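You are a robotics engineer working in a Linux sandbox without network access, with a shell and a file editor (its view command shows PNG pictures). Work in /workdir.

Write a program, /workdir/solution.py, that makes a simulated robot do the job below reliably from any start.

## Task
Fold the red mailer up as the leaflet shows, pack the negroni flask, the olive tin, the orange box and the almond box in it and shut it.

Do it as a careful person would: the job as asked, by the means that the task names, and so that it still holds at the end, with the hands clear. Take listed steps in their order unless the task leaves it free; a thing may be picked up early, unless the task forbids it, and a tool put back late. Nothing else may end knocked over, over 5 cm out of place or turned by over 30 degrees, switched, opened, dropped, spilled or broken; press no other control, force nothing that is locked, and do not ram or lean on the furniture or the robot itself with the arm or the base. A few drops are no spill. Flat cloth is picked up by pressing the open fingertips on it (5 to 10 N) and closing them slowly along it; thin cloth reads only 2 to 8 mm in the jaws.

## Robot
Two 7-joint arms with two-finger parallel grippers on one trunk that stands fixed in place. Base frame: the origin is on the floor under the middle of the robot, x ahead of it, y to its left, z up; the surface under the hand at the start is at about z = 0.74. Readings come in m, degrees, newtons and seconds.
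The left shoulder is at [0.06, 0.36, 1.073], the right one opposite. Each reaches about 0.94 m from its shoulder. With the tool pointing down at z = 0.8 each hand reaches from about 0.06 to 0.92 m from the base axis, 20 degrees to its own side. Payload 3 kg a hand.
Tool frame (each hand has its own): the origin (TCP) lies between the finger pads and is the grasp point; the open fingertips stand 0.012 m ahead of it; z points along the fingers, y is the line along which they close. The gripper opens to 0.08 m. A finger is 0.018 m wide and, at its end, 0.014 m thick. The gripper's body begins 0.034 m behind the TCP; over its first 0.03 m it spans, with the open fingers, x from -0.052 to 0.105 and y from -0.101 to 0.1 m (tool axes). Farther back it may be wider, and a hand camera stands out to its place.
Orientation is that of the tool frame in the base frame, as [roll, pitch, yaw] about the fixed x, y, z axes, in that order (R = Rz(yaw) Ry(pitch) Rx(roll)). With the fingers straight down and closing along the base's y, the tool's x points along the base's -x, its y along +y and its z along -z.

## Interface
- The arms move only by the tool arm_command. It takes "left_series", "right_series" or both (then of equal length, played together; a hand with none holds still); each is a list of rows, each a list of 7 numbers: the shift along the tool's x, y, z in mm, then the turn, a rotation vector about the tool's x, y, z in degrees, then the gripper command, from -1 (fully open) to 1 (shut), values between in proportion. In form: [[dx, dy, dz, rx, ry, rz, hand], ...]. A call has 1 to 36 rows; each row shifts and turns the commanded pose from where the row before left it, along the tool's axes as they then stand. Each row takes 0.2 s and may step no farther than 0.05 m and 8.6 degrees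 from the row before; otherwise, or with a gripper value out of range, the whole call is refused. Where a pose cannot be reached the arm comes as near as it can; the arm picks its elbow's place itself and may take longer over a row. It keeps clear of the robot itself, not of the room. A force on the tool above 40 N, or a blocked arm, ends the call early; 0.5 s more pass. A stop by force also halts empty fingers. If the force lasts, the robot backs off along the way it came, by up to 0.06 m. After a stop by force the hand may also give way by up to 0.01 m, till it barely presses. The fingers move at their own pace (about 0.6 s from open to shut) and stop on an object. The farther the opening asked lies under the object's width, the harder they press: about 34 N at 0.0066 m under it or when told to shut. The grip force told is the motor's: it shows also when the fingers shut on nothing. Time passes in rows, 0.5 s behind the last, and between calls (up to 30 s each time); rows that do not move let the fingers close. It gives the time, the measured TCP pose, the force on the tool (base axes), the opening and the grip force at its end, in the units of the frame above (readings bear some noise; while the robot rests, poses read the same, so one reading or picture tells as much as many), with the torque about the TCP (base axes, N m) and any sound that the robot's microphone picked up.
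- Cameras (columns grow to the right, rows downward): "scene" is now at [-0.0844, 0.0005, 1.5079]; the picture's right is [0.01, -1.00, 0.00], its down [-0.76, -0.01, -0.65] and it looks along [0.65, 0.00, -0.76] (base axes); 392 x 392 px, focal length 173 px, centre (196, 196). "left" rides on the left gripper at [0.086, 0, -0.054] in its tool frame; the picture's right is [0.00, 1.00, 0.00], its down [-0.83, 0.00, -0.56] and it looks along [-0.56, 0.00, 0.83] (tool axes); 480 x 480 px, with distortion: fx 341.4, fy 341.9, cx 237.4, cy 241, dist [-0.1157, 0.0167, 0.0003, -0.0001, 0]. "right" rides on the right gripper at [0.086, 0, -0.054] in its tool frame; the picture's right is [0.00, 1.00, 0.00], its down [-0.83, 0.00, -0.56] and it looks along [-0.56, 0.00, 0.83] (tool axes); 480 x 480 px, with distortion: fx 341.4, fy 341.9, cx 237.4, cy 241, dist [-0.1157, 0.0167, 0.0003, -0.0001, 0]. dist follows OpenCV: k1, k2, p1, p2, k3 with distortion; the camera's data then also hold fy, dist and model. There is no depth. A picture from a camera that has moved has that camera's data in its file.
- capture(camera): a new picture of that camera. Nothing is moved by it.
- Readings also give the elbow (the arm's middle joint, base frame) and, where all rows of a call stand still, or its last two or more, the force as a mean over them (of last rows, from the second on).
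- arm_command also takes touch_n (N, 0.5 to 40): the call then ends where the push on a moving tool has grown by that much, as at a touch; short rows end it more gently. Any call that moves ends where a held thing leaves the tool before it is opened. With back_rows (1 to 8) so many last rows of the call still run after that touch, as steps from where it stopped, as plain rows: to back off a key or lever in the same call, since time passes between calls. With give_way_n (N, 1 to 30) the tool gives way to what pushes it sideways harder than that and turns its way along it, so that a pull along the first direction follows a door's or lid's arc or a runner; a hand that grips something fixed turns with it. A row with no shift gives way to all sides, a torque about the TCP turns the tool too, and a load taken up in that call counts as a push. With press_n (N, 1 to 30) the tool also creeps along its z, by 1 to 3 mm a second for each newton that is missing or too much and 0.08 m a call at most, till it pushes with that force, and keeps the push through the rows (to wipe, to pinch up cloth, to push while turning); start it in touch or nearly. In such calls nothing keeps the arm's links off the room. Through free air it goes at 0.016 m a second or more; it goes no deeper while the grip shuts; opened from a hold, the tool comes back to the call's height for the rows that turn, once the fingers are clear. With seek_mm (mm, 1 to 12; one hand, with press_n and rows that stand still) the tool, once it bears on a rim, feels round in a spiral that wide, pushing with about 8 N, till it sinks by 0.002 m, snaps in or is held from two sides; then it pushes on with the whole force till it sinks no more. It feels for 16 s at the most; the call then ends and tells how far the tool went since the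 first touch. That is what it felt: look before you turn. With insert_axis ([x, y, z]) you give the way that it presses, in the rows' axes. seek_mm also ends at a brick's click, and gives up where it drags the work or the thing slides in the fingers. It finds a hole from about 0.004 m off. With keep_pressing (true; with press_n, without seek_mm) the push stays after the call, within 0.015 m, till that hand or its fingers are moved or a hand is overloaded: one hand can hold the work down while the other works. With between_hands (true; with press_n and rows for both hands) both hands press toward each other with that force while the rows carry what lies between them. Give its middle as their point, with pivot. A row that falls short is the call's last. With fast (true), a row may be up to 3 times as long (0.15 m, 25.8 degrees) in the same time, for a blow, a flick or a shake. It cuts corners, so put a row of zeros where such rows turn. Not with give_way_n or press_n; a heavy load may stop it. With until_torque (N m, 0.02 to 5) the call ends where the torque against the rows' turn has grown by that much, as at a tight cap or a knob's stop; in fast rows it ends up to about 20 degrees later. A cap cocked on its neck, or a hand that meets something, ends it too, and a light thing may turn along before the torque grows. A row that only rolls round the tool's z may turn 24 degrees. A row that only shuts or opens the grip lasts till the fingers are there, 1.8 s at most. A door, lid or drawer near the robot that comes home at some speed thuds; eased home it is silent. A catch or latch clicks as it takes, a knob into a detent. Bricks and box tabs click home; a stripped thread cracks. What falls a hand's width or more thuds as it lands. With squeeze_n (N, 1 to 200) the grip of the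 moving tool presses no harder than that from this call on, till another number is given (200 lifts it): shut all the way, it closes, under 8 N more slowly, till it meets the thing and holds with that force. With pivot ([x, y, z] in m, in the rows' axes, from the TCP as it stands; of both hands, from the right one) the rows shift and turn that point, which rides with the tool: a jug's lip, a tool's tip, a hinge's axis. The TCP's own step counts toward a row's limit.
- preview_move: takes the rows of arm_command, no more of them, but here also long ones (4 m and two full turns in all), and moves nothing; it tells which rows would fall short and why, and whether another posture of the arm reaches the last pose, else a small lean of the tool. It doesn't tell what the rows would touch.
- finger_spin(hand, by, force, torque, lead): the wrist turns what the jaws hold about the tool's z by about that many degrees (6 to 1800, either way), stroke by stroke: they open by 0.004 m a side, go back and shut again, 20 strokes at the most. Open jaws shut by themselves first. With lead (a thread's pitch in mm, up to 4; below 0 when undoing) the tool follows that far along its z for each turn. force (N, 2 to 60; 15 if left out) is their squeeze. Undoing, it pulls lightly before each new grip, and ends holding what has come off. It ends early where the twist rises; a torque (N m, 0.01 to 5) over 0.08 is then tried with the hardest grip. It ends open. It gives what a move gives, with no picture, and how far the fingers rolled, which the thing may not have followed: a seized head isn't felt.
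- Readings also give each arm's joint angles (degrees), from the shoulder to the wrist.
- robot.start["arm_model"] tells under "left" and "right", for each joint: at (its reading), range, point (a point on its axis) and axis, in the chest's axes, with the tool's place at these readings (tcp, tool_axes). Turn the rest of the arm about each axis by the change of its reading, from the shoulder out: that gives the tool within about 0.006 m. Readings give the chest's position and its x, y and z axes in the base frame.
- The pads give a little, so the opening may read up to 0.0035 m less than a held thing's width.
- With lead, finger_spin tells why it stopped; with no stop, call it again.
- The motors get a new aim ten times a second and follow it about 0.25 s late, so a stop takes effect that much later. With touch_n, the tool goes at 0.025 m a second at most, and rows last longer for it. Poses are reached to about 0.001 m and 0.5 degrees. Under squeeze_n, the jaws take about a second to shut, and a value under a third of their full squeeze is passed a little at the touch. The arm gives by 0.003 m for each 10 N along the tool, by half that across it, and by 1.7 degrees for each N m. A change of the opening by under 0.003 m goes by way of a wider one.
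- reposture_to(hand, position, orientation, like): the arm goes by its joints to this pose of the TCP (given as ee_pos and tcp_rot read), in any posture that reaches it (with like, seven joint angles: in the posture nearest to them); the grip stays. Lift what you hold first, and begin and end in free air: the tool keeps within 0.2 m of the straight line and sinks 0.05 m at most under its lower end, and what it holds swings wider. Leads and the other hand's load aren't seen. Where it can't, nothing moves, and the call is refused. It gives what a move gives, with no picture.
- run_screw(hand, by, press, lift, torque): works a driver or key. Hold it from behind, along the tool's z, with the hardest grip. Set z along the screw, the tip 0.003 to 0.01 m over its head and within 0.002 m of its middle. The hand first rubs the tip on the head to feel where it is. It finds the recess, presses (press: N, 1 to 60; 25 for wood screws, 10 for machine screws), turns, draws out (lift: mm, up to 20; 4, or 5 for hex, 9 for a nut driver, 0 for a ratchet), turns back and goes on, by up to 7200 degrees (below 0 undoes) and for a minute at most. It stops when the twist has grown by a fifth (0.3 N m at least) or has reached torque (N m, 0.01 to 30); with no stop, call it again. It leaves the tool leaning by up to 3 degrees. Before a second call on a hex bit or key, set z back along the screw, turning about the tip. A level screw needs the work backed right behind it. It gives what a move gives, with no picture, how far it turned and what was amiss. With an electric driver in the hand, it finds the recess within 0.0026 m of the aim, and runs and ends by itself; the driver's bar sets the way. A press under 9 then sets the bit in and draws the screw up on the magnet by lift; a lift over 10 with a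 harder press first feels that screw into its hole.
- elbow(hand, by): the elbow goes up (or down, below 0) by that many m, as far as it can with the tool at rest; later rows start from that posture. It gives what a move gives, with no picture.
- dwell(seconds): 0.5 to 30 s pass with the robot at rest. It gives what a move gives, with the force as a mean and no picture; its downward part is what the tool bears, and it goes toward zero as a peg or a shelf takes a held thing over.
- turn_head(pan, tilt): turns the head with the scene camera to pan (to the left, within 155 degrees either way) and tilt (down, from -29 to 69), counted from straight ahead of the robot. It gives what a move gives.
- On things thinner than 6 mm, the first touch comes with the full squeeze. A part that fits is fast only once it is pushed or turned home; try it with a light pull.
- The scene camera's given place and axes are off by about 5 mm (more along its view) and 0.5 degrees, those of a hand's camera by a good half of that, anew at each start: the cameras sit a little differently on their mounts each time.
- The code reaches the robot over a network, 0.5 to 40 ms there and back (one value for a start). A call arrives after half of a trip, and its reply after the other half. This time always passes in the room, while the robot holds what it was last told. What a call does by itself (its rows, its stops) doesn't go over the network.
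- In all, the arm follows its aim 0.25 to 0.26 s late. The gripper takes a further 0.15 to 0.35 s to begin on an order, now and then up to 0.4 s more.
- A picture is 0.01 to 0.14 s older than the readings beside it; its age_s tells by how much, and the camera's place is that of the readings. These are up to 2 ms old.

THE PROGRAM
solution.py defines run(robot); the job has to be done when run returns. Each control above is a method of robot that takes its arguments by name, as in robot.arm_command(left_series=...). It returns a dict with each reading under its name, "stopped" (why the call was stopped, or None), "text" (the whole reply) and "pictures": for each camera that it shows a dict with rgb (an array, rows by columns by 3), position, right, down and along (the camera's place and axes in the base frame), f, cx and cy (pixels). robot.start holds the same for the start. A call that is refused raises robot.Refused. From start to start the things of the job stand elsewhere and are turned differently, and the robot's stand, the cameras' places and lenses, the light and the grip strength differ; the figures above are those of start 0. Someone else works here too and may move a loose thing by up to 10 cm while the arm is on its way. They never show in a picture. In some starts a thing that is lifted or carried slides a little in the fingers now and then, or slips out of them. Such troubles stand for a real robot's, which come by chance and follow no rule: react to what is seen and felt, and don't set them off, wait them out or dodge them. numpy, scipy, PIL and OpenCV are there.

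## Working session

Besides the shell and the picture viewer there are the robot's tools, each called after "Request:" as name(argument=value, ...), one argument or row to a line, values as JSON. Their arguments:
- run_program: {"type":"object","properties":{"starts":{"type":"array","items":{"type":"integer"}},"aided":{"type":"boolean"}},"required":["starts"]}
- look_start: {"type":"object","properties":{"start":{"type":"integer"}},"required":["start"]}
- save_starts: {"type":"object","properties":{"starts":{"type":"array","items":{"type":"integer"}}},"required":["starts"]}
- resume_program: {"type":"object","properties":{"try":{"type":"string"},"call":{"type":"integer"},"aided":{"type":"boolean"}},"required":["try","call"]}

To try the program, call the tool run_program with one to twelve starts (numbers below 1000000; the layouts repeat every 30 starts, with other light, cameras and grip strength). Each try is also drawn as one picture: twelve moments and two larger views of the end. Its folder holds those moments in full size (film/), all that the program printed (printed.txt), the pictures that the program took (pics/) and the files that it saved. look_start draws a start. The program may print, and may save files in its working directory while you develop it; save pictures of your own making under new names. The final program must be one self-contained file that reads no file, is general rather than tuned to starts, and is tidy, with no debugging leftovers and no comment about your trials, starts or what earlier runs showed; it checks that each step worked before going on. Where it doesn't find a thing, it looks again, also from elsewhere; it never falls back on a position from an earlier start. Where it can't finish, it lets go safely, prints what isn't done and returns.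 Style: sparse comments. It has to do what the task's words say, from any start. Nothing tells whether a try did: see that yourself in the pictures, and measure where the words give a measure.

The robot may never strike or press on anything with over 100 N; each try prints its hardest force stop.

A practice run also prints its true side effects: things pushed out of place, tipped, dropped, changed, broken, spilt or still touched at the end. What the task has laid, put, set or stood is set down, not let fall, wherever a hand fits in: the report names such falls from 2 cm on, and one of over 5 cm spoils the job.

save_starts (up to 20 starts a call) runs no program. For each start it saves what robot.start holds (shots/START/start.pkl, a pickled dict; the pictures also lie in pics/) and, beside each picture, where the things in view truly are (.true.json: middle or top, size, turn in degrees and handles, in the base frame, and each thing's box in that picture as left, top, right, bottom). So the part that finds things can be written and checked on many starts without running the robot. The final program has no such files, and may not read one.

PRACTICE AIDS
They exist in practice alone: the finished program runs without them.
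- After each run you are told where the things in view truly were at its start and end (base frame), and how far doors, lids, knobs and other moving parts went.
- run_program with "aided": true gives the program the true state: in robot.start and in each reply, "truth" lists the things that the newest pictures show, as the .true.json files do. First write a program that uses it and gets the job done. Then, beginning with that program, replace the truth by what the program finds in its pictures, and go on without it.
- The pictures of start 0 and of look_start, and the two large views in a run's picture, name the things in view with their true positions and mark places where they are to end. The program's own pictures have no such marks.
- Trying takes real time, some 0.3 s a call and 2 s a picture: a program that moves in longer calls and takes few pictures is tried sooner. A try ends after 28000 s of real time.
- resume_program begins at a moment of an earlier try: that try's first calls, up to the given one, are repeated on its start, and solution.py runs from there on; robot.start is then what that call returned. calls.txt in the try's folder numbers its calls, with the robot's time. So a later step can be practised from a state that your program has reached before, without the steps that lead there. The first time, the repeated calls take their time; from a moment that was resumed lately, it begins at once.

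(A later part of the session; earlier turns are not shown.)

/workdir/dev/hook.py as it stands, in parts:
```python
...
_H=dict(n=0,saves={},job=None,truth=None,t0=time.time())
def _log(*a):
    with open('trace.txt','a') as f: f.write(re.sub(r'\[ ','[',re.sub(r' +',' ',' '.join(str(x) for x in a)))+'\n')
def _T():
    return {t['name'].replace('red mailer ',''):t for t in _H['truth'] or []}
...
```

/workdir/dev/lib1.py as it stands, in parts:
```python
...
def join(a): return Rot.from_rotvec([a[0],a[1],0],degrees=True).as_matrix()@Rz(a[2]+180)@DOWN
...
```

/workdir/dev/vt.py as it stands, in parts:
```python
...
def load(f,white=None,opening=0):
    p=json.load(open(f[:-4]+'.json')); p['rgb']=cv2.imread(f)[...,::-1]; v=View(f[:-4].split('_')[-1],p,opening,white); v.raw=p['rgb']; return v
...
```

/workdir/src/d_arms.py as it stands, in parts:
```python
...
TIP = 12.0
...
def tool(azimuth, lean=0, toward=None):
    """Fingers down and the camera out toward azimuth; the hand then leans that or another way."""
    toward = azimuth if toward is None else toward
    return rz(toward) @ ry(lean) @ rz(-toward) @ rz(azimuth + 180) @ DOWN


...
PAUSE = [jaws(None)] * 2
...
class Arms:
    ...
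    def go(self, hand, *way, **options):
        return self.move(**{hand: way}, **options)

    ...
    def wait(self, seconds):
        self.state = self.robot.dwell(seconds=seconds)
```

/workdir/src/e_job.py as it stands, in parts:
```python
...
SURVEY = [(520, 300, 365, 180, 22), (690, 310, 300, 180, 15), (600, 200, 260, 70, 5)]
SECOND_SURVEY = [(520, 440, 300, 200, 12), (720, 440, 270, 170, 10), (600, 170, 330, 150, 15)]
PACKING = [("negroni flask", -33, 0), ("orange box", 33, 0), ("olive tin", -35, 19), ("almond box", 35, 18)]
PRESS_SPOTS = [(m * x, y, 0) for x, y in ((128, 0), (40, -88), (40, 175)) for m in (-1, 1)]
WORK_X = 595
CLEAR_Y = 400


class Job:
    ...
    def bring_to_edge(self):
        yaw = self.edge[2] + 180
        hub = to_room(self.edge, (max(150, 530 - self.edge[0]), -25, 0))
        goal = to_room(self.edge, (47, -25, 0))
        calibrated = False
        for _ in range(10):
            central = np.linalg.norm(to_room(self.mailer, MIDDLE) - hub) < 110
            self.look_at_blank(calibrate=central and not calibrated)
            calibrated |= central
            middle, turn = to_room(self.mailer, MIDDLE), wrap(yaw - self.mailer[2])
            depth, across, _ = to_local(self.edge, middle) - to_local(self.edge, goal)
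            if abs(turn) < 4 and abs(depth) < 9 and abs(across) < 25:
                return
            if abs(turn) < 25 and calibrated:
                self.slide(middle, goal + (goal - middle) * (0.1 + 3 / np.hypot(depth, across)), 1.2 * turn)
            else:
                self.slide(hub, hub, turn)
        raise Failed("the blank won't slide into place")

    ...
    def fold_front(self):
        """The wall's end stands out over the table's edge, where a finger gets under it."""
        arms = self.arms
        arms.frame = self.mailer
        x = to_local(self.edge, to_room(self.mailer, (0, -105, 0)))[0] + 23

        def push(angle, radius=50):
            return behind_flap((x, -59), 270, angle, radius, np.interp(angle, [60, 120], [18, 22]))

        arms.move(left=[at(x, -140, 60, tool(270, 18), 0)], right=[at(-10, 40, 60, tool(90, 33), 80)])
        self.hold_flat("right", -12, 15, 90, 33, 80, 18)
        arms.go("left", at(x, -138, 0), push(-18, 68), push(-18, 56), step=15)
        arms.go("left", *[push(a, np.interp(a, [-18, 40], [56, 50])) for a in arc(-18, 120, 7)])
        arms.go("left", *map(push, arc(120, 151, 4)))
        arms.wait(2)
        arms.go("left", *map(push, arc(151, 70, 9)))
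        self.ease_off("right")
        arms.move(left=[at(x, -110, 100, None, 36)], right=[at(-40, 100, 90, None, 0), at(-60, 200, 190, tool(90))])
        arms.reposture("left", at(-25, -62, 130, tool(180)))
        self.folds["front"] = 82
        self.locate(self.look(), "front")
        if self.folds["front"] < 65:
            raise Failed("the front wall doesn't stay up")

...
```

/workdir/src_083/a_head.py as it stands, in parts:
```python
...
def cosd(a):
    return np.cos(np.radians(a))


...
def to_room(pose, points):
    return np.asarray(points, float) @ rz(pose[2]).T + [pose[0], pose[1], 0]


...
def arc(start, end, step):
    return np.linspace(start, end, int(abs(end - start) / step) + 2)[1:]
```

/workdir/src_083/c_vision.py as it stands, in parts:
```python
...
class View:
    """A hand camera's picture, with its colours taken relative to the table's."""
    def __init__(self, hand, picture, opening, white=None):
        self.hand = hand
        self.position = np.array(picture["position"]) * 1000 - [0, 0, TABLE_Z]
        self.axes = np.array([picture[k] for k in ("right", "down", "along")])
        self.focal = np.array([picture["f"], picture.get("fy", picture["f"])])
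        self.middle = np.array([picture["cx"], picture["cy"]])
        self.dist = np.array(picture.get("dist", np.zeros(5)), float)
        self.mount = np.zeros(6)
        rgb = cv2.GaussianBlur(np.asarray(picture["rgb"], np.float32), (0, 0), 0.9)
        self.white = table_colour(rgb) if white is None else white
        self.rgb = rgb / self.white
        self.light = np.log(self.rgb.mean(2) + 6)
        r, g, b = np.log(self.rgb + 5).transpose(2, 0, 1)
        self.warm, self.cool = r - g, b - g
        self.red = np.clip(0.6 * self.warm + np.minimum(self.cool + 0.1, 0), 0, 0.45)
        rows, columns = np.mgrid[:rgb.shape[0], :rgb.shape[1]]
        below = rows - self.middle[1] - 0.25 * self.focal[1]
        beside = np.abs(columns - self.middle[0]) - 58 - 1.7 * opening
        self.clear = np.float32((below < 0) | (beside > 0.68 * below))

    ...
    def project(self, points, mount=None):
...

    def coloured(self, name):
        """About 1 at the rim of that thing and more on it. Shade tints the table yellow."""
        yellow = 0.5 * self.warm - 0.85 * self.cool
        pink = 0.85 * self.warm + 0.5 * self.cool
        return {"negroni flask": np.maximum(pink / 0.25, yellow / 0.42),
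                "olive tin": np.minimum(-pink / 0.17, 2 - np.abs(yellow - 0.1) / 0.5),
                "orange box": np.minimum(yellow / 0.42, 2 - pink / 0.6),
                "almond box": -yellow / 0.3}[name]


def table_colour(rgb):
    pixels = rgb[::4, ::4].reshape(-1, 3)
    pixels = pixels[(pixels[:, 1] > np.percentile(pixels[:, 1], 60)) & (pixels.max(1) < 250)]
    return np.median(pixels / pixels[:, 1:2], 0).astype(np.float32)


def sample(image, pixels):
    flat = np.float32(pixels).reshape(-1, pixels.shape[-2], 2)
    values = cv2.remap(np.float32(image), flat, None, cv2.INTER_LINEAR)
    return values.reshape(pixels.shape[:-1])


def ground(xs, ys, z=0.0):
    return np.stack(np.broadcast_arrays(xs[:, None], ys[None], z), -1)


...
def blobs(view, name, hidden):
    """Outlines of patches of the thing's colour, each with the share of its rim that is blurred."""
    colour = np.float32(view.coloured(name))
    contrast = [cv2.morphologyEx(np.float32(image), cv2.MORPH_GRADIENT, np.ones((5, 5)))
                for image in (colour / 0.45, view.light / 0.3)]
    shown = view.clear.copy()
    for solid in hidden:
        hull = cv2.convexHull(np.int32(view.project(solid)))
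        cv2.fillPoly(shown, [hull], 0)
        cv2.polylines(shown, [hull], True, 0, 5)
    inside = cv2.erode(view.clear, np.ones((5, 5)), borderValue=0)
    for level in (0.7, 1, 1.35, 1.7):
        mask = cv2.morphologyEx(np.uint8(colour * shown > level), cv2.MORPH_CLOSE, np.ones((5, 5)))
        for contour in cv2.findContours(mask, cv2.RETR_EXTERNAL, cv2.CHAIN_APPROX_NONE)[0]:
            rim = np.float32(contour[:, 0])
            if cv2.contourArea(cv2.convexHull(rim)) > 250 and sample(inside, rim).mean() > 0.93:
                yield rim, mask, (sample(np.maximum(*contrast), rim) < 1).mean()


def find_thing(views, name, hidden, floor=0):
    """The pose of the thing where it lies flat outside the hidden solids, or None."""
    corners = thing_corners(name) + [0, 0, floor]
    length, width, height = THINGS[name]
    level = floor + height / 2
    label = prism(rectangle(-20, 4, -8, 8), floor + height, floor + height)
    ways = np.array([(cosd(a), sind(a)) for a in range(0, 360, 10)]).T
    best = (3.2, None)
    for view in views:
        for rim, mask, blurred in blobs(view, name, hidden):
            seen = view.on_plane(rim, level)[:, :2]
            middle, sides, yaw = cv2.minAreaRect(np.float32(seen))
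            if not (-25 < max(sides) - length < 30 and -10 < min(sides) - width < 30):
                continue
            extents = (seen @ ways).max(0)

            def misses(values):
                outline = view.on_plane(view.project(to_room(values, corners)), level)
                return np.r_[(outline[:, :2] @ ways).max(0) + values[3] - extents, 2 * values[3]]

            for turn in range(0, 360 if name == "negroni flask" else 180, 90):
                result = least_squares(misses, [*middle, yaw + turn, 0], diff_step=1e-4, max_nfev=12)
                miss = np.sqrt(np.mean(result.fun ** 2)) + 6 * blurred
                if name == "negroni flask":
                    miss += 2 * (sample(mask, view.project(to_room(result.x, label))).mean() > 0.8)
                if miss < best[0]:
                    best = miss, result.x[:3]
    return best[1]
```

```bash
cd /workdir && python3 - <<'E'
p='src/c_vision.py'; s=open(p).read()
s=s.replace('''        self.warm, self.cool = r - g, b - g
        self.red = np.clip(0.6 * self.warm + np.minimum(self.cool + 0.1, 0), 0, 0.45)
''','''        warm, cool = r - g, b - g
        self.red = np.clip(0.6 * warm + np.minimum(cool + 0.1, 0), 0, 0.45)
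        self.yellow, self.pink = 0.5 * warm - 0.85 * cool, 0.85 * warm + 0.5 * cool
''')
old=s[s.index("    def coloured(self, name):"):s.index("def table_colour")]
new='''    def coloured(self, name):
        """About 1 at the rim of that thing. Shade tints the table yellow, glare the orange box pink."""
        yellow, pink = self.yellow, self.pink
        return {"negroni flask": np.maximum(pink / 0.25, yellow / 0.42),
                "olive tin": np.minimum(-pink / 0.17, 2 - np.abs(yellow - 0.1) / 0.5),
                "orange box": np.minimum(np.maximum(yellow / 0.42, pink / 0.13), 2 - pink / 0.6),
                "almond box": -yellow / 0.3}[name]

    def name_by_colour(self, points):
        yellow, pink = (sample(image, self.project(points)) for image in (self.yellow, self.pink))
        if np.percentile(pink, 95) > 0.19:
            return "negroni flask"
        if np.median(yellow) < -0.2:
            return "almond box"
        return "orange box" if np.median(pink + 0.55 * yellow) > 0 else "olive tin"


'''
s=s.replace(old,new)
s=s.replace("for level in (0.7, 1, 1.35, 1.7):","for level in (0.45, 0.7, 1, 1.35, 1.7):")
s=s.replace('''            extents = (seen @ ways).max(0)
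''','''            extents = (seen @ ways).max(0)
''')
s=s.replace('''                if miss < best[0]:
                    best = miss, result.x[:3]''','''                if miss < best[0] and view.name_by_colour(to_room(result.x, top)) == name:
                    best = miss, result.x[:3]''')
s=s.replace('''    ways = np.array([(cosd(a)''','''    top = ground(np.arange(-26, 27, 4), np.arange(-16, 17, 4), floor + height)
    ways = np.array([(cosd(a)''')
open(p,'w').write(s)
E
grep -n "\.warm\|\.cool" src/*.py dev/hook.py; python3 dev/t5.py
```

```text
time 109.27876448631287
negroni flask near 56 / 57 err95 [4.8 1.8 1. ] max [5.4 2.3 1.1] missed [('084_start116/041_left', np.float64(4.0))]
negroni flask far 86 / 86 err95 [4.2 4.  1.8] max [ 8.4 11.7  4.4] missed []
   BAD []
olive tin near 54 / 55 err95 [2.  1.8 1.7] max [4.5 2.4 2.8] missed [('083_start22/064_left', np.float64(4.3))]
olive tin far 95 / 96 err95 [5.1 4.9 1.9] max [14.4 13.7  4.7] missed []
   BAD []
orange box near 34 / 34 err95 [2.  1.2 1. ] max [2.5 1.6 1.1] missed []
orange box far 59 / 63 err95 [5.4 4.3 1. ] max [7.5 8.1 3.4] missed []
   BAD []
almond box near 42 / 42 err95 [3.1 1.5 0.8] max [3.7 1.6 1. ] missed []
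almond box far 70 / 72 err95 [3.7 2.5 1.5] max [5.3 5.7 2.7] missed []
   BAD []
```

```bash
cd /workdir && cat > dev/t6.py <<'E'
import pickle,json,numpy as np
exec(''.join(open(f'/workdir/src/{f}.py').read() for f in ('a_head','b_shapes','c_vision','d_arms','e_job')))
R=pickle.load(open('/workdir/dev/res.pkl','rb')); print([(x[0][-13:],round(x[3],1)) for x in R if '112' in x[0] and x[1]=='orange box' and x[2]])
def view(st):
    x,y,z,az,lean=st; Q=tool(az,-lean); tcp=np.array([x,y,z])-TIP*Q[:,2]
    p=dict(position=(tcp+Q@[86,0,-54]+[0,0,740])/1000,right=Q@[0,1,0],down=Q@[-.83,0,-.56],along=Q@[-.56,0,.83],f=341,cx=238,cy=241,dist=[-.1157,.0167,0,0,0],rgb=np.full((480,480,3),100))
    return View('left',p,0)
xs=np.arange(360,921,40); ys=np.arange(0,641,40)
def cov(st):
    v=view(st); g=ground(xs,ys,10.); ok=1
    for d in ((45,0,0),(-45,0,0),(0,45,0),(0,-45,0)): ok=ok*(sample(v.clear,v.project(g+d))>.99)
    return ok
def show(sts):
    c=sum(cov(s)*2**i for i,s in enumerate(sts)); return [' '.join('.123456789'[k] for k in r) for r in c]
new=[(470,420,300,120,15),(720,440,290,170,15),(480,170,330,150,25)]
for x,a,b,c in zip(xs,show(SURVEY),show(SECOND_SURVEY),show(new)): print(x,a,'  ',b,'  ',c)
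E
python3 dev/t6.py
```

```text
[('003_right.png', np.float64(0.8)), ('010_right.png', np.float64(0.8)), ('014_right.png', np.float64(0.7)), ('021_right.png', np.float64(0.8))]
360 4 5 5 5 5 5 1 1 1 1 1 1 1 1 1 . .    . 4 4 . . . . . . . . . . 1 1 1 .    5 5 5 5 5 5 5 5 5 5 5 1 1 1 . . .
400 . 5 5 5 5 5 5 1 1 1 1 1 1 1 1 . .    4 4 4 4 . . . . . . 1 1 1 1 1 1 1    5 5 5 5 5 5 5 5 5 5 5 5 5 1 . . .
440 . 1 5 5 5 5 5 5 1 1 1 1 1 1 1 . .    4 4 4 4 4 4 . 1 1 1 1 1 1 1 1 1 1    4 5 5 5 5 5 5 5 5 5 5 5 5 1 1 . .
480 . 1 5 5 5 5 5 5 5 1 1 1 1 1 1 . .    4 4 4 4 4 4 5 1 1 1 1 1 1 1 1 1 1    4 4 4 4 4 4 4 5 5 5 5 5 1 1 1 1 .
520 . 5 5 5 5 5 5 5 5 1 1 1 1 1 1 . .    4 4 4 4 4 4 5 5 5 1 1 1 1 1 1 1 1    4 . 4 4 4 4 4 4 5 5 5 5 1 1 1 1 .
560 . 5 5 7 7 7 7 7 3 3 3 3 3 3 1 1 .    4 4 4 4 4 4 5 5 5 5 5 1 1 1 1 1 1    . . . . 4 4 4 6 7 5 5 1 1 1 1 1 1
600 5 5 5 7 7 7 7 7 3 3 3 3 3 3 1 1 .    4 4 4 4 4 4 5 7 7 7 5 5 1 1 1 1 1    . . . . . 4 4 6 6 7 7 3 3 3 3 1 1
640 5 5 5 7 7 7 6 2 2 2 3 3 3 3 1 1 .    4 4 4 4 4 4 5 7 7 7 7 3 3 3 3 3 3    . . . . . . 6 6 6 7 3 3 3 3 3 2 2
680 5 5 7 7 7 6 6 2 2 2 2 3 3 3 1 1 .    4 4 4 4 4 4 7 7 7 7 7 3 2 2 2 2 3    . . . . . . 6 6 7 7 3 3 3 3 2 2 2
720 5 5 7 7 6 6 6 2 2 2 2 2 3 3 1 1 .    . . 4 4 4 4 7 7 7 7 7 2 2 2 2 2 2    . . . . . 2 6 6 7 7 3 3 3 2 2 2 2
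760 5 5 7 7 6 6 2 2 2 2 2 2 3 3 3 1 .    . . . . 4 6 7 7 7 7 2 2 2 2 2 2 2    . . . . . 2 6 7 7 3 3 3 2 2 2 2 2
800 1 1 3 2 2 2 2 2 2 2 2 2 2 3 3 1 1    . . . . . 6 7 7 7 7 2 2 2 2 2 2 2    . . . . 2 2 6 7 7 3 3 2 2 2 2 2 2
840 1 3 2 2 2 2 . . . . 2 2 2 2 3 1 1    . . . . 2 6 6 7 7 7 2 2 2 2 2 2 2    . . . . 2 2 7 7 3 1 2 2 2 2 2 2 2
880 1 3 2 2 2 . . . . . . 2 2 2 3 1 1    . . . . 2 6 6 7 5 . . . 2 2 2 2 2    . . . . 2 2 7 7 1 . . . . 2 2 2 2
920 1 2 2 2 . . . . . . . . 2 2 2 3 1    . . . 2 2 6 6 5 5 . . . . 2 2 2 2    . . . 2 2 3 7 5 . . . . . . 2 2 2
numpy/_core/fromnumeric.py:3860: RuntimeWarning: Mean of empty slice.
  return _methods._mean(a, axis=axis, dtype=dtype,
numpy/_core/_methods.py:136: RuntimeWarning: invalid value encountered in divide
  ret = um.true_divide(
```

```bash
cd /workdir && python3 - <<'E'
p='src/e_job.py'; s=open(p).read()
s=s.replace("SECOND_SURVEY = [(520, 440, 300, 200, 12), (720, 440, 270, 170, 10), (600, 170, 330, 150, 15)]","SECOND_SURVEY = [(470, 420, 300, 120, 15), (720, 440, 290, 170, 15), (540, 170, 330, 150, 15)]")
s=s.replace("        goal = to_room(self.edge, (47, -25, 0))\n","        goal = to_room(self.edge, (47, min(-25, self.edge[0] - 455), 0))\n")
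s=s.replace('''        arms.go("left", *map(push, arc(120, 151, 4)))
        arms.wait(2)
''','''        arms.go("left", *map(push, arc(120, 151, 4)))
        arms.go("left", *PAUSE * 8, press_n=CREASE_N)
''')
s=s.replace("WORK_X = 595\n","WORK_X = 595\nCREASE_N = 24\n")
open(p,'w').write(s)
E
cat > dev/x1.py <<'E'
_ff=Job.fold_front
def ff(self):
    global CREASE_N
    CREASE_N=16 if self.edge[0]>360 else 24 if self.things['olive tin'][0]>0 and _H.get('k')==1 else 32
    _log('  FIT',_H['n'],'press',CREASE_N)
    _ff(self)
    for t in (1,15,30,30):
        self.arms.wait(t); _log('  FIT',_H['n'],'clock',self.arms.state['clock'],_T()['front wall']['now'])
Job.fold_front=ff
_sv=Job.survey
def sv(self):
    _sv(self); _H['k']=1 if self.things['almond box'][0]>400 else 0
Job.survey=sv
E
grep -h -A3 '"almond box"' shots/1/pics/*scene.true.json | head -8 | tr -d '\n' | cut -c1-200; EXP=dev/x1.py dev/b 3
```

```text
{"time_s": 0.0, "things": [{"name": "red mailer", "centre": [0.524, 0.119, 0.741], "size": [0.196, 0.118, 0.003], "yaw": -124.0, "tilt": 0, "foot_top_z": [0.74, 0.743], "box": [166, 173, 212, 208]}, {
```

Request:
run_program(
  starts=[129,121,112],
  aided=true,
)

```text
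start 129: the program ran to its end; ended at 254 s after 123 calls; force stops 0; side effects: none; picture: runs/085_start129/film.png
truly, at the start (base frame, m): red mailer middle [0.558, -0.069, 0.741], turned -113.0 degrees; negroni flask middle [0.62, 0.361, 0.749], turned 163.0 degrees; red mailer inside top [0.562, -0.071, 0.743], turned -113.0 degrees; olive tin middle [0.677, 0.204, 0.749], turned 125.0 degrees; orange box middle [0.712, -0.361, 0.749], turned -31.0 degrees; almond box middle [0.505, -0.383, 0.75], turned 136.0 degrees; red mailer right inner wall middle [0.482, -0.246, 0.741], turned to 0.0 degrees (shut 90.0, open 0.0); red mailer right back ear middle [0.59, -0.215, 0.741], turned to 0.0 degrees (shut 90.0, open 0.0); red mailer right wall top middle [0.494, -0.217, 0.741], turned to 0.0 degrees (shut 90.0, open 0.0); red mailer right outer wall middle [0.507, -0.187, 0.741], turned to -0.0 degrees (shut 90.0, open 0.0); red mailer right lid wing middle [0.677, -0.239, 0.741], turned to 0.0 degrees (shut 90.0, open 0.0); red mailer left inner wall middle [0.635, 0.108, 0.741], turned to 0.0 degrees (shut 90.0, open 0.0); red mailer left front ear middle [0.526, 0.077, 0.741], turned to -0.0 degrees (shut 90.0, open 0.0); red mailer left wall top middle [0.622, 0.079, 0.741], turned to 0.0 degrees (shut 90.0, open 0.0); red mailer left outer wall middle [0.609, 0.048, 0.741], turned to -0.0 degrees (shut 90.0, open 0.0); red mailer right front ear middle [0.43, -0.146, 0.741], turned to -0.0 degrees (shut 90.0, open 0.0)
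truly, at the end (base frame, m): red mailer middle [0.429, -0.028, 0.741], turned -180.0 degrees; negroni flask middle [0.54, 0.455, 0.749], turned -180.0 degrees; red mailer inside top [0.429, -0.032, 0.743], turned -180.0 degrees; olive tin middle [0.667, 0.455, 0.749], turned -179.0 degrees; orange box middle [0.664, -0.455, 0.749], turned 0.0 degrees; almond box middle [0.545, -0.455, 0.75], turned -180.0 degrees; red mailer front wall middle [0.429, 0.034, 0.771], turned to 84.7 degrees (shut 90.0, open 0.0); red mailer left front ear middle [0.548, 0.045, 0.769], turned to -23.3 degrees (shut 90.0, open 0.0); red mailer right front ear middle [0.31, 0.044, 0.769], turned to -23.3 degrees (shut 90.0, open 0.0); red mailer left outer wall middle [0.557, -0.027, 0.741], turned to -0.0 degrees (shut 90.0, open 0.0); red mailer left wall top middle [0.59, -0.027, 0.742], turned to 0.3 degrees (shut 90.0, open 0.0); red mailer left lid wing middle [0.539, -0.204, 0.742], turned to 0.2 degrees (shut 90.0, open 0.0); red mailer back wall middle [0.43, -0.116, 0.741], turned to 0.0 degrees (shut 90.0, open 0.0); red mailer lid middle [0.43, -0.203, 0.741], turned to -0.0 degrees (shut 90.0, open 0.0); red mailer right outer wall middle [0.301, -0.028, 0.741], turned to -0.4 degrees (shut 90.0, open 0.0); red mailer tuck flap middle [0.431, -0.286, 0.742], turned to 0.2 degrees (shut 90.0, open 0.0)
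truly, parts that move: red mailer right inner wall turns from 90 (shut) to 0 (open) degrees: 0 at the start, 0 to 0 on the way, -0 at the end; red mailer right back ear turns from 90 (shut) to 0 (open) degrees: 0 at the start, 0 to 0.1 on the way, 0.1 at the end; red mailer right wall top turns from 90 (shut) to 0 (open) degrees: 0 at the start, 0 to 0.4 on the way, 0.4 at the end; red mailer right outer wall turns from 90 (shut) to 0 (open) degrees: -0 at the start, -0.4 to -0 on the way, -0.4 at the end; red mailer right lid wing turns from 90 (shut) to 0 (open) degrees: 0 at the start, 0 to 0.2 on the way, 0.2 at the end; red mailer left inner wall turns from 90 (shut) to 0 (open) degrees: 0 at the start, 0 to 0 on the way, 0 at the end; red mailer left front ear turns from 90 (shut) to 0 (open) degrees: -0 at the start, -53.9 to 0.2 on the way, -23.3 at the end; red mailer left wall top turns from 90 (shut) to 0 (open) degrees: 0 at the start, 0 to 0.4 on the way, 0.3 at the end

start 121: the program ran to its end; ended at 289 s after 149 calls; force stops 0; side effects: none; picture: runs/085_start121/film.png
truly, at the start (base frame, m): red mailer middle [0.524, 0.119, 0.741], turned -124.0 degrees; negroni flask middle [0.482, 0.385, 0.749], turned 120.0 degrees; red mailer inside top [0.527, 0.117, 0.743], turned -124.0 degrees; olive tin middle [0.627, 0.371, 0.749], turned 56.0 degrees; orange box middle [0.627, -0.357, 0.749], turned -168.0 degrees; almond box middle [0.501, -0.233, 0.75], turned 27.0 degrees; red mailer left front ear middle [0.519, 0.268, 0.741], turned to -0.0 degrees (shut 90.0, open 0.0); red mailer left outer wall middle [0.595, 0.225, 0.741], turned to -0.0 degrees (shut 90.0, open 0.0); red mailer front wall middle [0.45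, 0.168, 0.741], turned to 0.0 degrees (shut 90.0, open 0.0); red mailer left wall top middle [0.613, 0.253, 0.741], turned to 0.0 degrees (shut 90.0, open 0.0); red mailer right back ear middle [0.529, -0.03, 0.741], turned to 0.0 degrees (shut 90.0, open 0.0); red mailer left inner wall middle [0.631, 0.279, 0.741], turned to 0.0 degrees (shut 90.0, open 0.0); red mailer right lid wing middle [0.61, -0.07, 0.741], turned to 0.0 degrees (shut 90.0, open 0.0); red mailer right inner wall middle [0.416, -0.041, 0.741], turned to 0.0 degrees (shut 90.0, open 0.0); red mailer right wall top middle [0.434, -0.015, 0.741], turned to 0.0 degrees (shut 90.0, open 0.0); red mailer right outer wall middle [0.452, 0.013, 0.741], turned to -0.0 degrees (shut 90.0, open 0.0)
truly, at the end (base frame, m): red mailer middle [0.385, -0.072, 0.741], turned -179.0 degrees; negroni flask middle [0.538, 0.448, 0.749], turned -178.0 degrees; red mailer inside top [0.385, -0.076, 0.743], turned -179.0 degrees; olive tin middle [0.667, 0.454, 0.749], turned 0.0 degrees; orange box middle [0.545, -0.454, 0.749], turned 180.0 degrees; almond box middle [0.422, -0.454, 0.75], turned 0.0 degrees; red mailer front wall middle [0.384, -0.012, 0.771], turned to 87.4 degrees (shut 90.0, open 0.0); red mailer left front ear middle [0.501, 0.005, 0.769], turned to -33.1 degrees (shut 90.0, open 0.0); red mailer right front ear middle [0.266, -0.001, 0.769], turned to -29.9 degrees (shut 90.0, open 0.0); red mailer left outer wall middle [0.513, -0.07, 0.742], turned to 0.0 degrees (shut 90.0, open 0.0); red mailer left wall top middle [0.546, -0.069, 0.742], turned to 0.0 degrees (shut 90.0, open 0.0); red mailer back wall middle [0.387, -0.161, 0.741], turned to -0.0 degrees (shut 90.0, open 0.0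); red mailer left lid wing middle [0.497, -0.247, 0.742], turned to 0.3 degrees (shut 90.0, open 0.0); red mailer lid middle [0.388, -0.248, 0.741], turned to 0.0 degrees (shut 90.0, open 0.0); red mailer tuck flap middle [0.39, -0.331, 0.742], turned to 0.2 degrees (shut 90.0, open 0.0); red mailer right outer wall middle [0.257, -0.074, 0.741], turned to -1.0 degrees (shut 90.0, open 0.0)
truly, parts that move: red mailer left front ear turns from 90 (shut) to 0 (open) degrees: -0 at the start, -67.2 to 0.1 on the way, -33.1 at the end; red mailer left outer wall turns from 90 (shut) to 0 (open) degrees: -0 at the start, -0 to 0.1 on the way, 0 at the end; red mailer front wall turns from 90 (shut) to 0 (open) degrees: 0 at the start, 0 to 157.7 on the way, 87.4 at the end; red mailer left wall top turns from 90 (shut) to 0 (open) degrees: 0 at the start, 0 to 0 on the way, 0 at the end; red mailer right back ear turns from 90 (shut) to 0 (open) degrees: 0 at the start, 0 to 0.1 on the way, 0.1 at the end; red mailer left inner wall turns from 90 (shut) to 0 (open) degrees: 0 at the start, 0 to 0 on the way, -0 at the end; red mailer right lid wing turns from 90 (shut) to 0 (open) degrees: 0 at the start, 0 to 0.3 on the way, 0.3 at the end; red mailer right inner wall turns from 90 (shut) to 0 (open) degrees: 0 at the start, -0.1 to 0 on the way, -0.1 at the end

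start 112: the program ran to its end; ended at 214 s after 156 calls; force stops 0; side effects: none; picture: runs/085_start112/film.png
truly, at the start (base frame, m): red mailer middle [0.557, -0.022, 0.741], turned -168.0 degrees; negroni flask middle [0.416, 0.326, 0.749], turned 128.0 degrees; red mailer inside top [0.558, -0.026, 0.743], turned -168.0 degrees; olive tin middle [0.64, 0.281, 0.749], turned -6.0 degrees; orange box middle [0.397, -0.212, 0.749], turned 54.0 degrees; almond box middle [0.386, -0.331, 0.75], turned 0.0 degrees; red mailer tuck flap middle [0.612, -0.275, 0.741], turned to -0.0 degrees (shut 90.0, open 0.0); red mailer lid middle [0.594, -0.194, 0.741], turned to -0.0 degrees (shut 90.0, open 0.0); red mailer right lid wing middle [0.488, -0.218, 0.741], turned to 0.0 degrees (shut 90.0, open 0.0); red mailer left lid wing middle [0.7, -0.172, 0.741], turned to 0.0 degrees (shut 90.0, open 0.0); red mailer left front ear middle [0.657, 0.089, 0.741], turned to -0.0 degrees (shut 90.0, open 0.0); red mailer back wall middle [0.576, -0.109, 0.741], turned to -0.0 degrees (shut 90.0, open 0.0); red mailer right back ear middle [0.457, -0.133, 0.741], turned to 0.0 degrees (shut 90.0, open 0.0); red mailer front wall middle [0.538, 0.064, 0.741], turned to 0.0 degrees (shut 90.0, open 0.0); red mailer left back ear middle [0.694, -0.082, 0.741], turned to 0.0 degrees (shut 90.0, open 0.0); red mailer left outer wall middle [0.682, 0.005, 0.741], turned to -0.0 degrees (shut 90.0, open 0.0)
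truly, at the end (base frame, m): red mailer middle [0.384, -0.072, 0.742], turned -180.0 degrees; negroni flask middle [0.533, 0.456, 0.749], turned -180.0 degrees; red mailer inside top [0.384, -0.076, 0.743], turned -180.0 degrees; olive tin middle [0.665, 0.454, 0.749], turned 0.0 degrees; orange box middle [0.433, -0.452, 0.749], turned 0.0 degrees; almond box middle [0.543, -0.453, 0.75], turned 0.0 degrees; red mailer lid middle [0.385, -0.248, 0.742], turned to 0.0 degrees (shut 90.0, open 0.0); red mailer front wall middle [0.384, 0.016, 0.742], turned to 0.0 degrees (shut 90.0, open 0.0); red mailer left lid wing middle [0.493, -0.249, 0.742], turned to 0.1 degrees (shut 90.0, open 0.0); red mailer left front ear middle [0.505, 0.015, 0.742], turned to 0.1 degrees (shut 90.0, open 0.0); red mailer tuck flap middle [0.385, -0.331, 0.742], turned to 0.2 degrees (shut 90.0, open 0.0); red mailer back wall middle [0.384, -0.161, 0.742], turned to -0.0 degrees (shut 90.0, open 0.0); red mailer left back ear middle [0.505, -0.16, 0.742], turned to 0.1 degrees (shut 90.0, open 0.0); red mailer left outer wall middle [0.512, -0.072, 0.742], turned to 0.0 degrees (shut 90.0, open 0.0); red mailer right lid wing middle [0.276, -0.249, 0.742], turned to 0.2 degrees (shut 90.0, open 0.0); red mailer left wall top middle [0.545, -0.072, 0.742], turned to 0.0 degrees (shut 90.0, open 0.0)
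truly, parts that move: red mailer tuck flap turns from 90 (shut) to 0 (open) degrees: -0 at the start, -0 to 0.2 on the way, 0.2 at the end; red mailer lid turns from 90 (shut) to 0 (open) degrees: -0 at the start, -0 to -0 on the way, 0 at the end; red mailer right lid wing turns from 90 (shut) to 0 (open) degrees: 0 at the start, 0 to 0.2 on the way, 0.2 at the end; red mailer left lid wing turns from 90 (shut) to 0 (open) degrees: 0 at the start, 0 to 0.1 on the way, 0.1 at the end; red mailer left front ear turns from 90 (shut) to 0 (open) degrees: -0 at the start, -0 to 0.1 on the way, 0.1 at the end; red mailer back wall turns from 90 (shut) to 0 (open) degrees: -0 at the start, -0.1 to -0 on the way, -0 at the end; red mailer right back ear turns from 90 (shut) to 0 (open) degrees: 0 at the start, 0 to 0.1 on the way, 0.1 at the end; red mailer front wall turns from 90 (shut) to 0 (open) degrees: 0 at the start, 0 to 0 on the way, 0 at the end
FAILED bring the blank to the table's edge the blank won't slide into place
```

```bash
cd /workdir && for s in 129 121; do awk '/== STEP 3/{p=1} p' runs/085_start$s/trace.txt | cut -c1-140 | grep -v hold_flat; n=$(grep -n "fold_front" runs/085_start$s/trace.txt | head -1 | sed 's/.*:\([0-9]*\) fold.*/\1/'); awk -v n=$n '$1>=n && $1<=n+13' runs/085_start$s/joints.txt | tr -s ' '; done;  awk '/== STEP 2/{p=1} p' runs/085_start112/trace.txt | cut -c1-140 | sed -n 18,50p
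```

```text
== STEP 3 fold the front wall call 103 real 194s robot 146s
 FIT 103 press 16
104 fold_front:985 L[68 -140 60]F[0 -1 0]w0 R[-10 41 59]F[-1 0 0]w80 box[-2 0 1]-0t0 
109 fold_front:987 L[69 -121 -21]F[1 0 0]w0 R[-12 15 8]F[3 -1 18]w80 box[-2 0 0]-0t0 
110 fold_front:988 L[68 -45 44]F[0 -3 2]w0 R[-12 16 8]F[3 2 20]w80 box[-2 1 0]+1t0 fw=116 
111 fold_front:989 L[68 -27 29]F[2 -6 12]w0 R[-13 16 8]F[2 2 17]w80 box[-2 1 0]+1t0 fw=143 lfe=-17 rfe=-17 
112 fold_front:990 L[68 -22 21]F[2 -2 10]w0 R[-13 16 8]F[1 2 16]w80 box[-3 1 0]+1t0 fw=154 lfe=-54 rfe=-54 
113 fold_front:991 L[69 -86 44]F[0 0 0]w0 R[-13 16 8]F[2 2 18]w80 box[-3 1 0]-0t0 fw=85 lfe=-23 rfe=-23 
114 ease_off:973<fold_front:992 R[-14 17 12]F[0 0 0]w80 box[-3 2 0]-0t0 
115 ease_off:974<fold_front:992 R[-12 16 32]F[0 0 -1]w80 box[-3 2 0]-0t0 
116 fold_front:993 L[69 -110 101]F[0 0 0]w36 R[-60 200 190]F[-1 -1 2]w0 box[-3 2 0]-0t0 
117 fold_front:994 L[-25 -62 131]F[-1 0 0]w36 box[-3 2 0]-0t0 
 FIT 119 q=0.81 err[-0.8 -0.8]-0.5 {'front': 87} 
120 ff:1426 box[-1 -1 0]-1t0 
 FIT 120 clock 177.4 84.7
121 ff:1426 box[-1 -1 0]-1t0 
 FIT 121 clock 192.9 84.7
122 ff:1426 box[-1 -1 0]-1t0 
 FIT 122 clock 223.5 84.7
123 ff:1426 box[-1 -1 0]-1t0 
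 FIT 123 clock 254.0 84.7
== DONE call 123 real 283s robot 254s
104 149s [ -16 16 57 159 56 0 -106] [ -28 36 60 147 40 -1 -108]
105 150s [ -16 16 58 159 56 0 -106] [ -20 47 54 142 37 -9 -109]
106 151s [ -16 16 57 159 56 0 -106] [ -20 48 54 142 37 -10 -109]
107 153s [ -16 16 57 159 56 0 -106] [ -20 48 54 142 37 -9 -109]
108 154s [ -16 16 57 159 56 0 -106] [ -20 48 54 142 37 -9 -109]
109 155s [ -6 41 47 151 49 -17 -108] [ -20 48 54 142 37 -9 -109]
110 160s [ 2 28 49 149 53 -7 -99] [ -20 48 53 142 36 -9 -109]
111 162s [ 6 32 46 146 52 -9 -98] [ -20 48 53 142 36 -9 -109]
112 166s [ 7 34 46 145 51 -10 -98] [ -20 48 53 142 36 -9 -109]
113 168s [ 0 23 47 153 51 -3 -98] [ -20 48 53 142 36 -9 -109]
114 170s [ 1 23 46 153 51 -3 -98] [ -20 47 54 142 37 -9 -108]
115 170s [ 1 23 46 153 51 -3 -98] [ -22 43 56 144 37 -7 -106]
116 173s [ -8 4 54 158 56 12 -99] [-41 -10 59 146 13 40 -82]
117 175s [ 57 12 -17 136 6 33 -145] [-41 -10 60 146 13 40 -82]
== STEP 3 fold the front wall call 128 real 245s robot 180s
 FIT 128 press 24
129 fold_front:985 L[77 -138 62]F[0 -1 0]w0 R[-10 41 61]F[1 -1 1]w79 box[1 -1 1]+0t0 
135 fold_front:987 L[77 -121 -21]F[2 -6 1]w0 R[-12 14 7]F[0 0 20]w79 box[1 -1 0]+0t0 
136 fold_front:988 L[76 -45 43]F[-1 -2 3]w0 R[-12 15 8]F[0 0 20]w79 box[1 0 0]+0t0 fw=118 
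137 fold_front:989 L[76 -28 28]F[4 -9 11]w0 R[-12 15 8]F[-1 1 20]w79 box[1 0 0]+0t0 fw=144 lfe=-19 rfe=-19 
138 fold_front:990 L[76 -21 18]F[3 -9 25]w0 R[-12 15 8]F[-1 2 20]w79 box[1 0 0]+0t0 fw=158 lfe=-67 rfe=-60 
139 fold_front:991 L[77 -86 44]F[0 0 -1]w0 R[-12 15 8]F[0 2 20]w79 box[1 0 0]+0t0 fw=87 lfe=-33 rfe=-30 
140 ease_off:973<fold_front:992 R[-11 14 11]F[0 -1 -1]w79 box[1 0 0]+0t0 
141 ease_off:974<fold_front:992 R[-13 15 33]F[0 0 0]w79 box[1 0 0]+0t0 
142 fold_front:993 L[76 -110 99]F[1 1 0]w36 R[-61 202 190]F[1 -2 0]w0 box[1 0 0]+0t0 
143 fold_front:994 L[-25 -61 130]F[1 -1 1]w36 box[1 0 0]+0t0 
 FIT 145 q=0.89 err[0.1 -1.4]-0.3 {'front': 88} 
146 ff:1426 box[0 -1 0]-0t0 
 FIT 146 clock 212.8 87.4
147 ff:1426 box[0 -1 0]-0t0 
 FIT 147 clock 228.3 87.4
148 ff:1426 box[0 -1 0]-0t0 
 FIT 148 clock 258.9 87.4
149 ff:1426 box[0 -1 0]-0t0 
 FIT 149 clock 289.4 87.4
== DONE call 149 real 337s robot 289s
129 183s [ 34 10 24 155 85 5 -117] [ -3 15 36 150 89 19 -146]
130 184s [ 34 10 24 155 85 5 -117] [ -1 28 36 142 100 13 -159]
131 185s [ 34 10 24 155 85 5 -117] [ 0 29 35 141 101 12 -161]
132 186s [ 34 10 24 155 85 5 -117] [ 0 30 35 141 102 12 -162]
133 187s [ 34 10 24 155 85 5 -117] [ 0 30 35 141 102 12 -162]
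134 188s [ 34 10 24 155 85 5 -117] [ 0 30 35 141 102 12 -162]
135 190s [ 43 30 13 139 124 5 -159] [ 0 30 35 141 101 12 -162]
136 195s [ 28 26 35 138 100 -4 -132] [ 0 30 35 141 100 12 -161]
137 198s [ 68 25 -3 137 101 10 -123] [ 0 30 35 141 100 12 -161]
138 202s [ 76 27 -12 135 102 14 -122] [ 0 30 35 141 100 12 -161]
139 204s [ 74 18 -13 146 93 12 -118] [ 0 30 35 141 100 12 -161]
140 206s [ 74 18 -13 146 93 12 -118] [ 0 29 35 142 101 13 -161]
141 206s [ 74 18 -13 146 93 12 -118] [ -1 24 37 144 96 14 -153]
142 208s [ 75 4 -16 156 69 11 -98] [-18 -15 32 155 13 39 -88]
84 slide:936 L[414 12 6]F[1 -1 2]w0 R[413 -243 5]F[4 -2 5]w0 box[385 -79 1]-177t0 
85 slide:941 L[412 14 41]F[0 0 0]w0 R[410 -241 38]F[2 1 -1]w0 box[386 -79 1]-178t0 
86 look_at_blank:894 L[434 53 214]F[-1 -1 1]w0 R[433 -277 214]F[0 0 0]w0 box[386 -79 1]-178t0 
 FIT 88 q=0.88 err[-0.1 -0.9]-0.5 {} 
89 slide:931 L[421 7 16]F[1 0 -1]w0 R[429 -248 13]F[1 0 0]w0 box[386 -79 1]-178t0 
90 slide:932 L[420 6 5]F[0 1 6]w0 R[434 -248 6]F[-2 -1 3]w0 box[386 -80 1]-177t0 
91 slide:934 L[420 6 5]F[0 1 6]w0 R[434 -248 6]F[-2 -1 3]w0 box[386 -80 1]-177t0 
92 slide:936 L[411 13 6]F[3 -3 3]w0 R[411 -240 6]F[2 1 2]w0 box[385 -77 1]-177t0 
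93 slide:941 L[410 13 42]F[0 0 -1]w0 R[410 -239 42]F[0 0 -1]w0 box[386 -77 1]-177t0 
94 look_at_blank:894 L[428 56 214]F[-1 0 0]w0 R[430 -273 214]F[0 0 0]w0 box[386 -77 1]-177t0 
 FIT 96 q=0.89 err[-0.1 -1.4]+0.3 {} 
97 slide:931 L[421 7 17]F[0 0 0]w0 R[432 -248 14]F[0 1 0]w0 box[386 -77 1]-177t0 
98 slide:932 L[424 7 5]F[-2 4 10]w0 R[435 -248 5]F[-1 -3 5]w0 box[386 -77 1]-177t0 
99 slide:934 L[424 7 5]F[-3 4 10]w0 R[435 -248 5]F[-2 -4 6]w0 box[386 -77 1]-177t0 
100 slide:936 L[418 12 5]F[3 -4 7]w0 R[413 -241 6]F[3 0 4]w0 box[385 -76 1]-178t0 
101 slide:941 L[413 13 38]F[1 0 1]w0 R[411 -239 40]F[0 0 -1]w0 box[386 -75 1]-178t0 
102 look_at_blank:894 L[431 54 216]F[0 -1 0]w0 R[431 -273 216]F[1 0 0]w0 box[386 -75 1]-178t0 
 FIT 104 q=0.89 err[0. -1.5]-0.4 {} 
105 slide:931 L[424 6 12]F[-1 1 0]w0 R[433 -247 12]F[-1 0 1]w0 box[386 -75 1]-178t0 
106 slide:932 L[422 9 5]F[-1 -2 5]w0 R[432 -247 6]F[-2 0 3]w0 box[386 -75 1]-178t0 
107 slide:934 L[422 9 5]F[1 -2 5]w0 R[432 -247 6]F[-1 -1 4]w0 box[386 -75 1]-178t0 
108 slide:936 L[414 15 6]F[3 -1 3]w0 R[410 -241 6]F[3 -2 4]w0 box[385 -73 1]-178t0 
109 slide:941 L[412 14 41]F[-2 0 1]w0 R[408 -244 42]F[0 -1 -1]w0 box[385 -74 1]-178t0 
110 look_at_blank:894 L[432 60 214]F[0 0 0]w0 R[432 -275 214]F[1 0 0]w0 box[386 -74 1]-178t0 
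 FIT 112 q=0.88 err[-0.7 -0.6]-0.0 {} 
113 slide:931 L[419 8 14]F[0 0 0]w0 R[432 -241 15]F[1 0 0]w0 box[386 -74 1]-178t0 
114 slide:932 L[423 8 5]F[-1 -2 4]w0 R[430 -242 5]F[-1 -1 7]w0 box[386 -74 1]-178t0 
115 slide:934 L[423 8 5]F[-1 -2 5]w0 R[430 -242 5]F[-2 -1 6]w0 box[386 -74 1]-178t0 
116 slide:936 L[417 11 5]F[5 -1 5]w0 R[411 -240 5]F[7 -1 8]w0 box[384 -73 1]-179t0 
117 slide:941 L[415 10 41]F[0 -1 0]w0 R[408 -241 40]F[0 0 0]w0 box[385 -73 1]-179t0 
118 look_at_blank:894 L[430 56 218]F[0 0 0]w0 R[430 -279 215]F[-1 -1 -1]w0 box[386 -73 1]-179t0 
 FIT 120 q=0.90 err[-0.5 -1.6]-0.4 {} 
121 slide:931 L[422 11 12]F[1 1 1]w0 R[430 -243 13]F[0 0 0]w0 box[386 -73 1]-179t0 
```

```bash
cd /workdir && python3 - <<'E'
import pickle,glob
for d in sorted(glob.glob('runs/08[3-5]*')):
    s=pickle.load(open(d+'/state.pkl','rb'))
    if 2 in s: print(d[5:],[round(float(x),1) for x in s[2]['job']['edge']],[round(float(x),1) for x in s[3]['job']['mailer']] if 3 in s else '',sum('slide:941' in l or 'slide:93' in l and 0 for l in open(d+'/trace.txt')))
E
grep -o "^[0-9]* [a-z_]*\|bw=[0-9]*\| fw=[0-9]*" runs/084_start124/trace.txt | awk '/=/{print last,$0;next}{last=$0}' | tr '\n' ';'; python3 - <<'E'
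import cv2,glob,numpy as np
fs=sorted(glob.glob('/workdir/runs/085_start112/pics/*.png'))[-3:]
print(fs); cv2.imwrite('/workdir/dev/v.png',np.hstack([cv2.resize(cv2.imread(f),(480,480)) for f in fs]))
E
```

```text
083_start1 [330.5, 0.0, -0.0] [384.1, 24.9, -179.8] 0
083_start2 [329.3, 0.0, 0.1] [384.0, 27.7, -179.6] 0
083_start22 [331.6, 0.0, 0.8] [384.9, 28.4, -178.4] 0
083_start26 [474.4, 0.0, 0.9] [526.3, 36.8, -181.8] 0
083_start4 [428.6, 0.0, 0.0] [481.5, 35.8, 177.3] 0
083_start7 [426.0, 0.0, 0.0] [473.6, 24.7, -177.7] 0
084_start116 [477.7, 0.0, 0.1] [525.9, 33.8, -181.6] 0
084_start124 [431.7, 0.0, -0.1] [480.4, 30.9, -181.0] 0
084_start125 [383.1, 0.0, -0.5] [433.5, 30.0, -180.3] 0
084_start126 [478.2, 0.0, 0.3] [524.5, 26.5, -177.4] 0
084_start129 [380.3, 0.0, -0.2] [428.4, 24.8, -177.4] 0
085_start112 [328.7, 0.0, -0.3]  10
085_start121 [330.8, 0.0, -0.1] [385.9, -71.8, -179.3] 7
085_start129 [380.5, 0.0, -0.2] [426.2, -26.0, -179.9] 3
115 fold_front  fw=119;116 fold_front  fw=145;118 fold_front  fw=81;129 pinch_front  fw=89;134 fold_back  fw=41;137 fold_back bw=3;137 fold_back  fw=100;138 unpinch  fw=80;148 fold_back bw=65;149 fold_back bw=137;157 fold_back bw=150;158 fold_back bw=84;168 pinch_front bw=81;168 pinch_front  fw=89;171 carry bw=78;187 raise_side  fw=74;189 raise_side  fw=84;190 raise_side  fw=87;191 raise_side  fw=91;197 roll_inner_wall  fw=82;199 roll_inner_wall bw=90;229 pinch_front  fw=89;['/workdir/runs/085_start112/pics/177_scene.png', '/workdir/runs/085_start112/pics/178_left.png', '/workdir/runs/085_start112/pics/179_right.png']
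```

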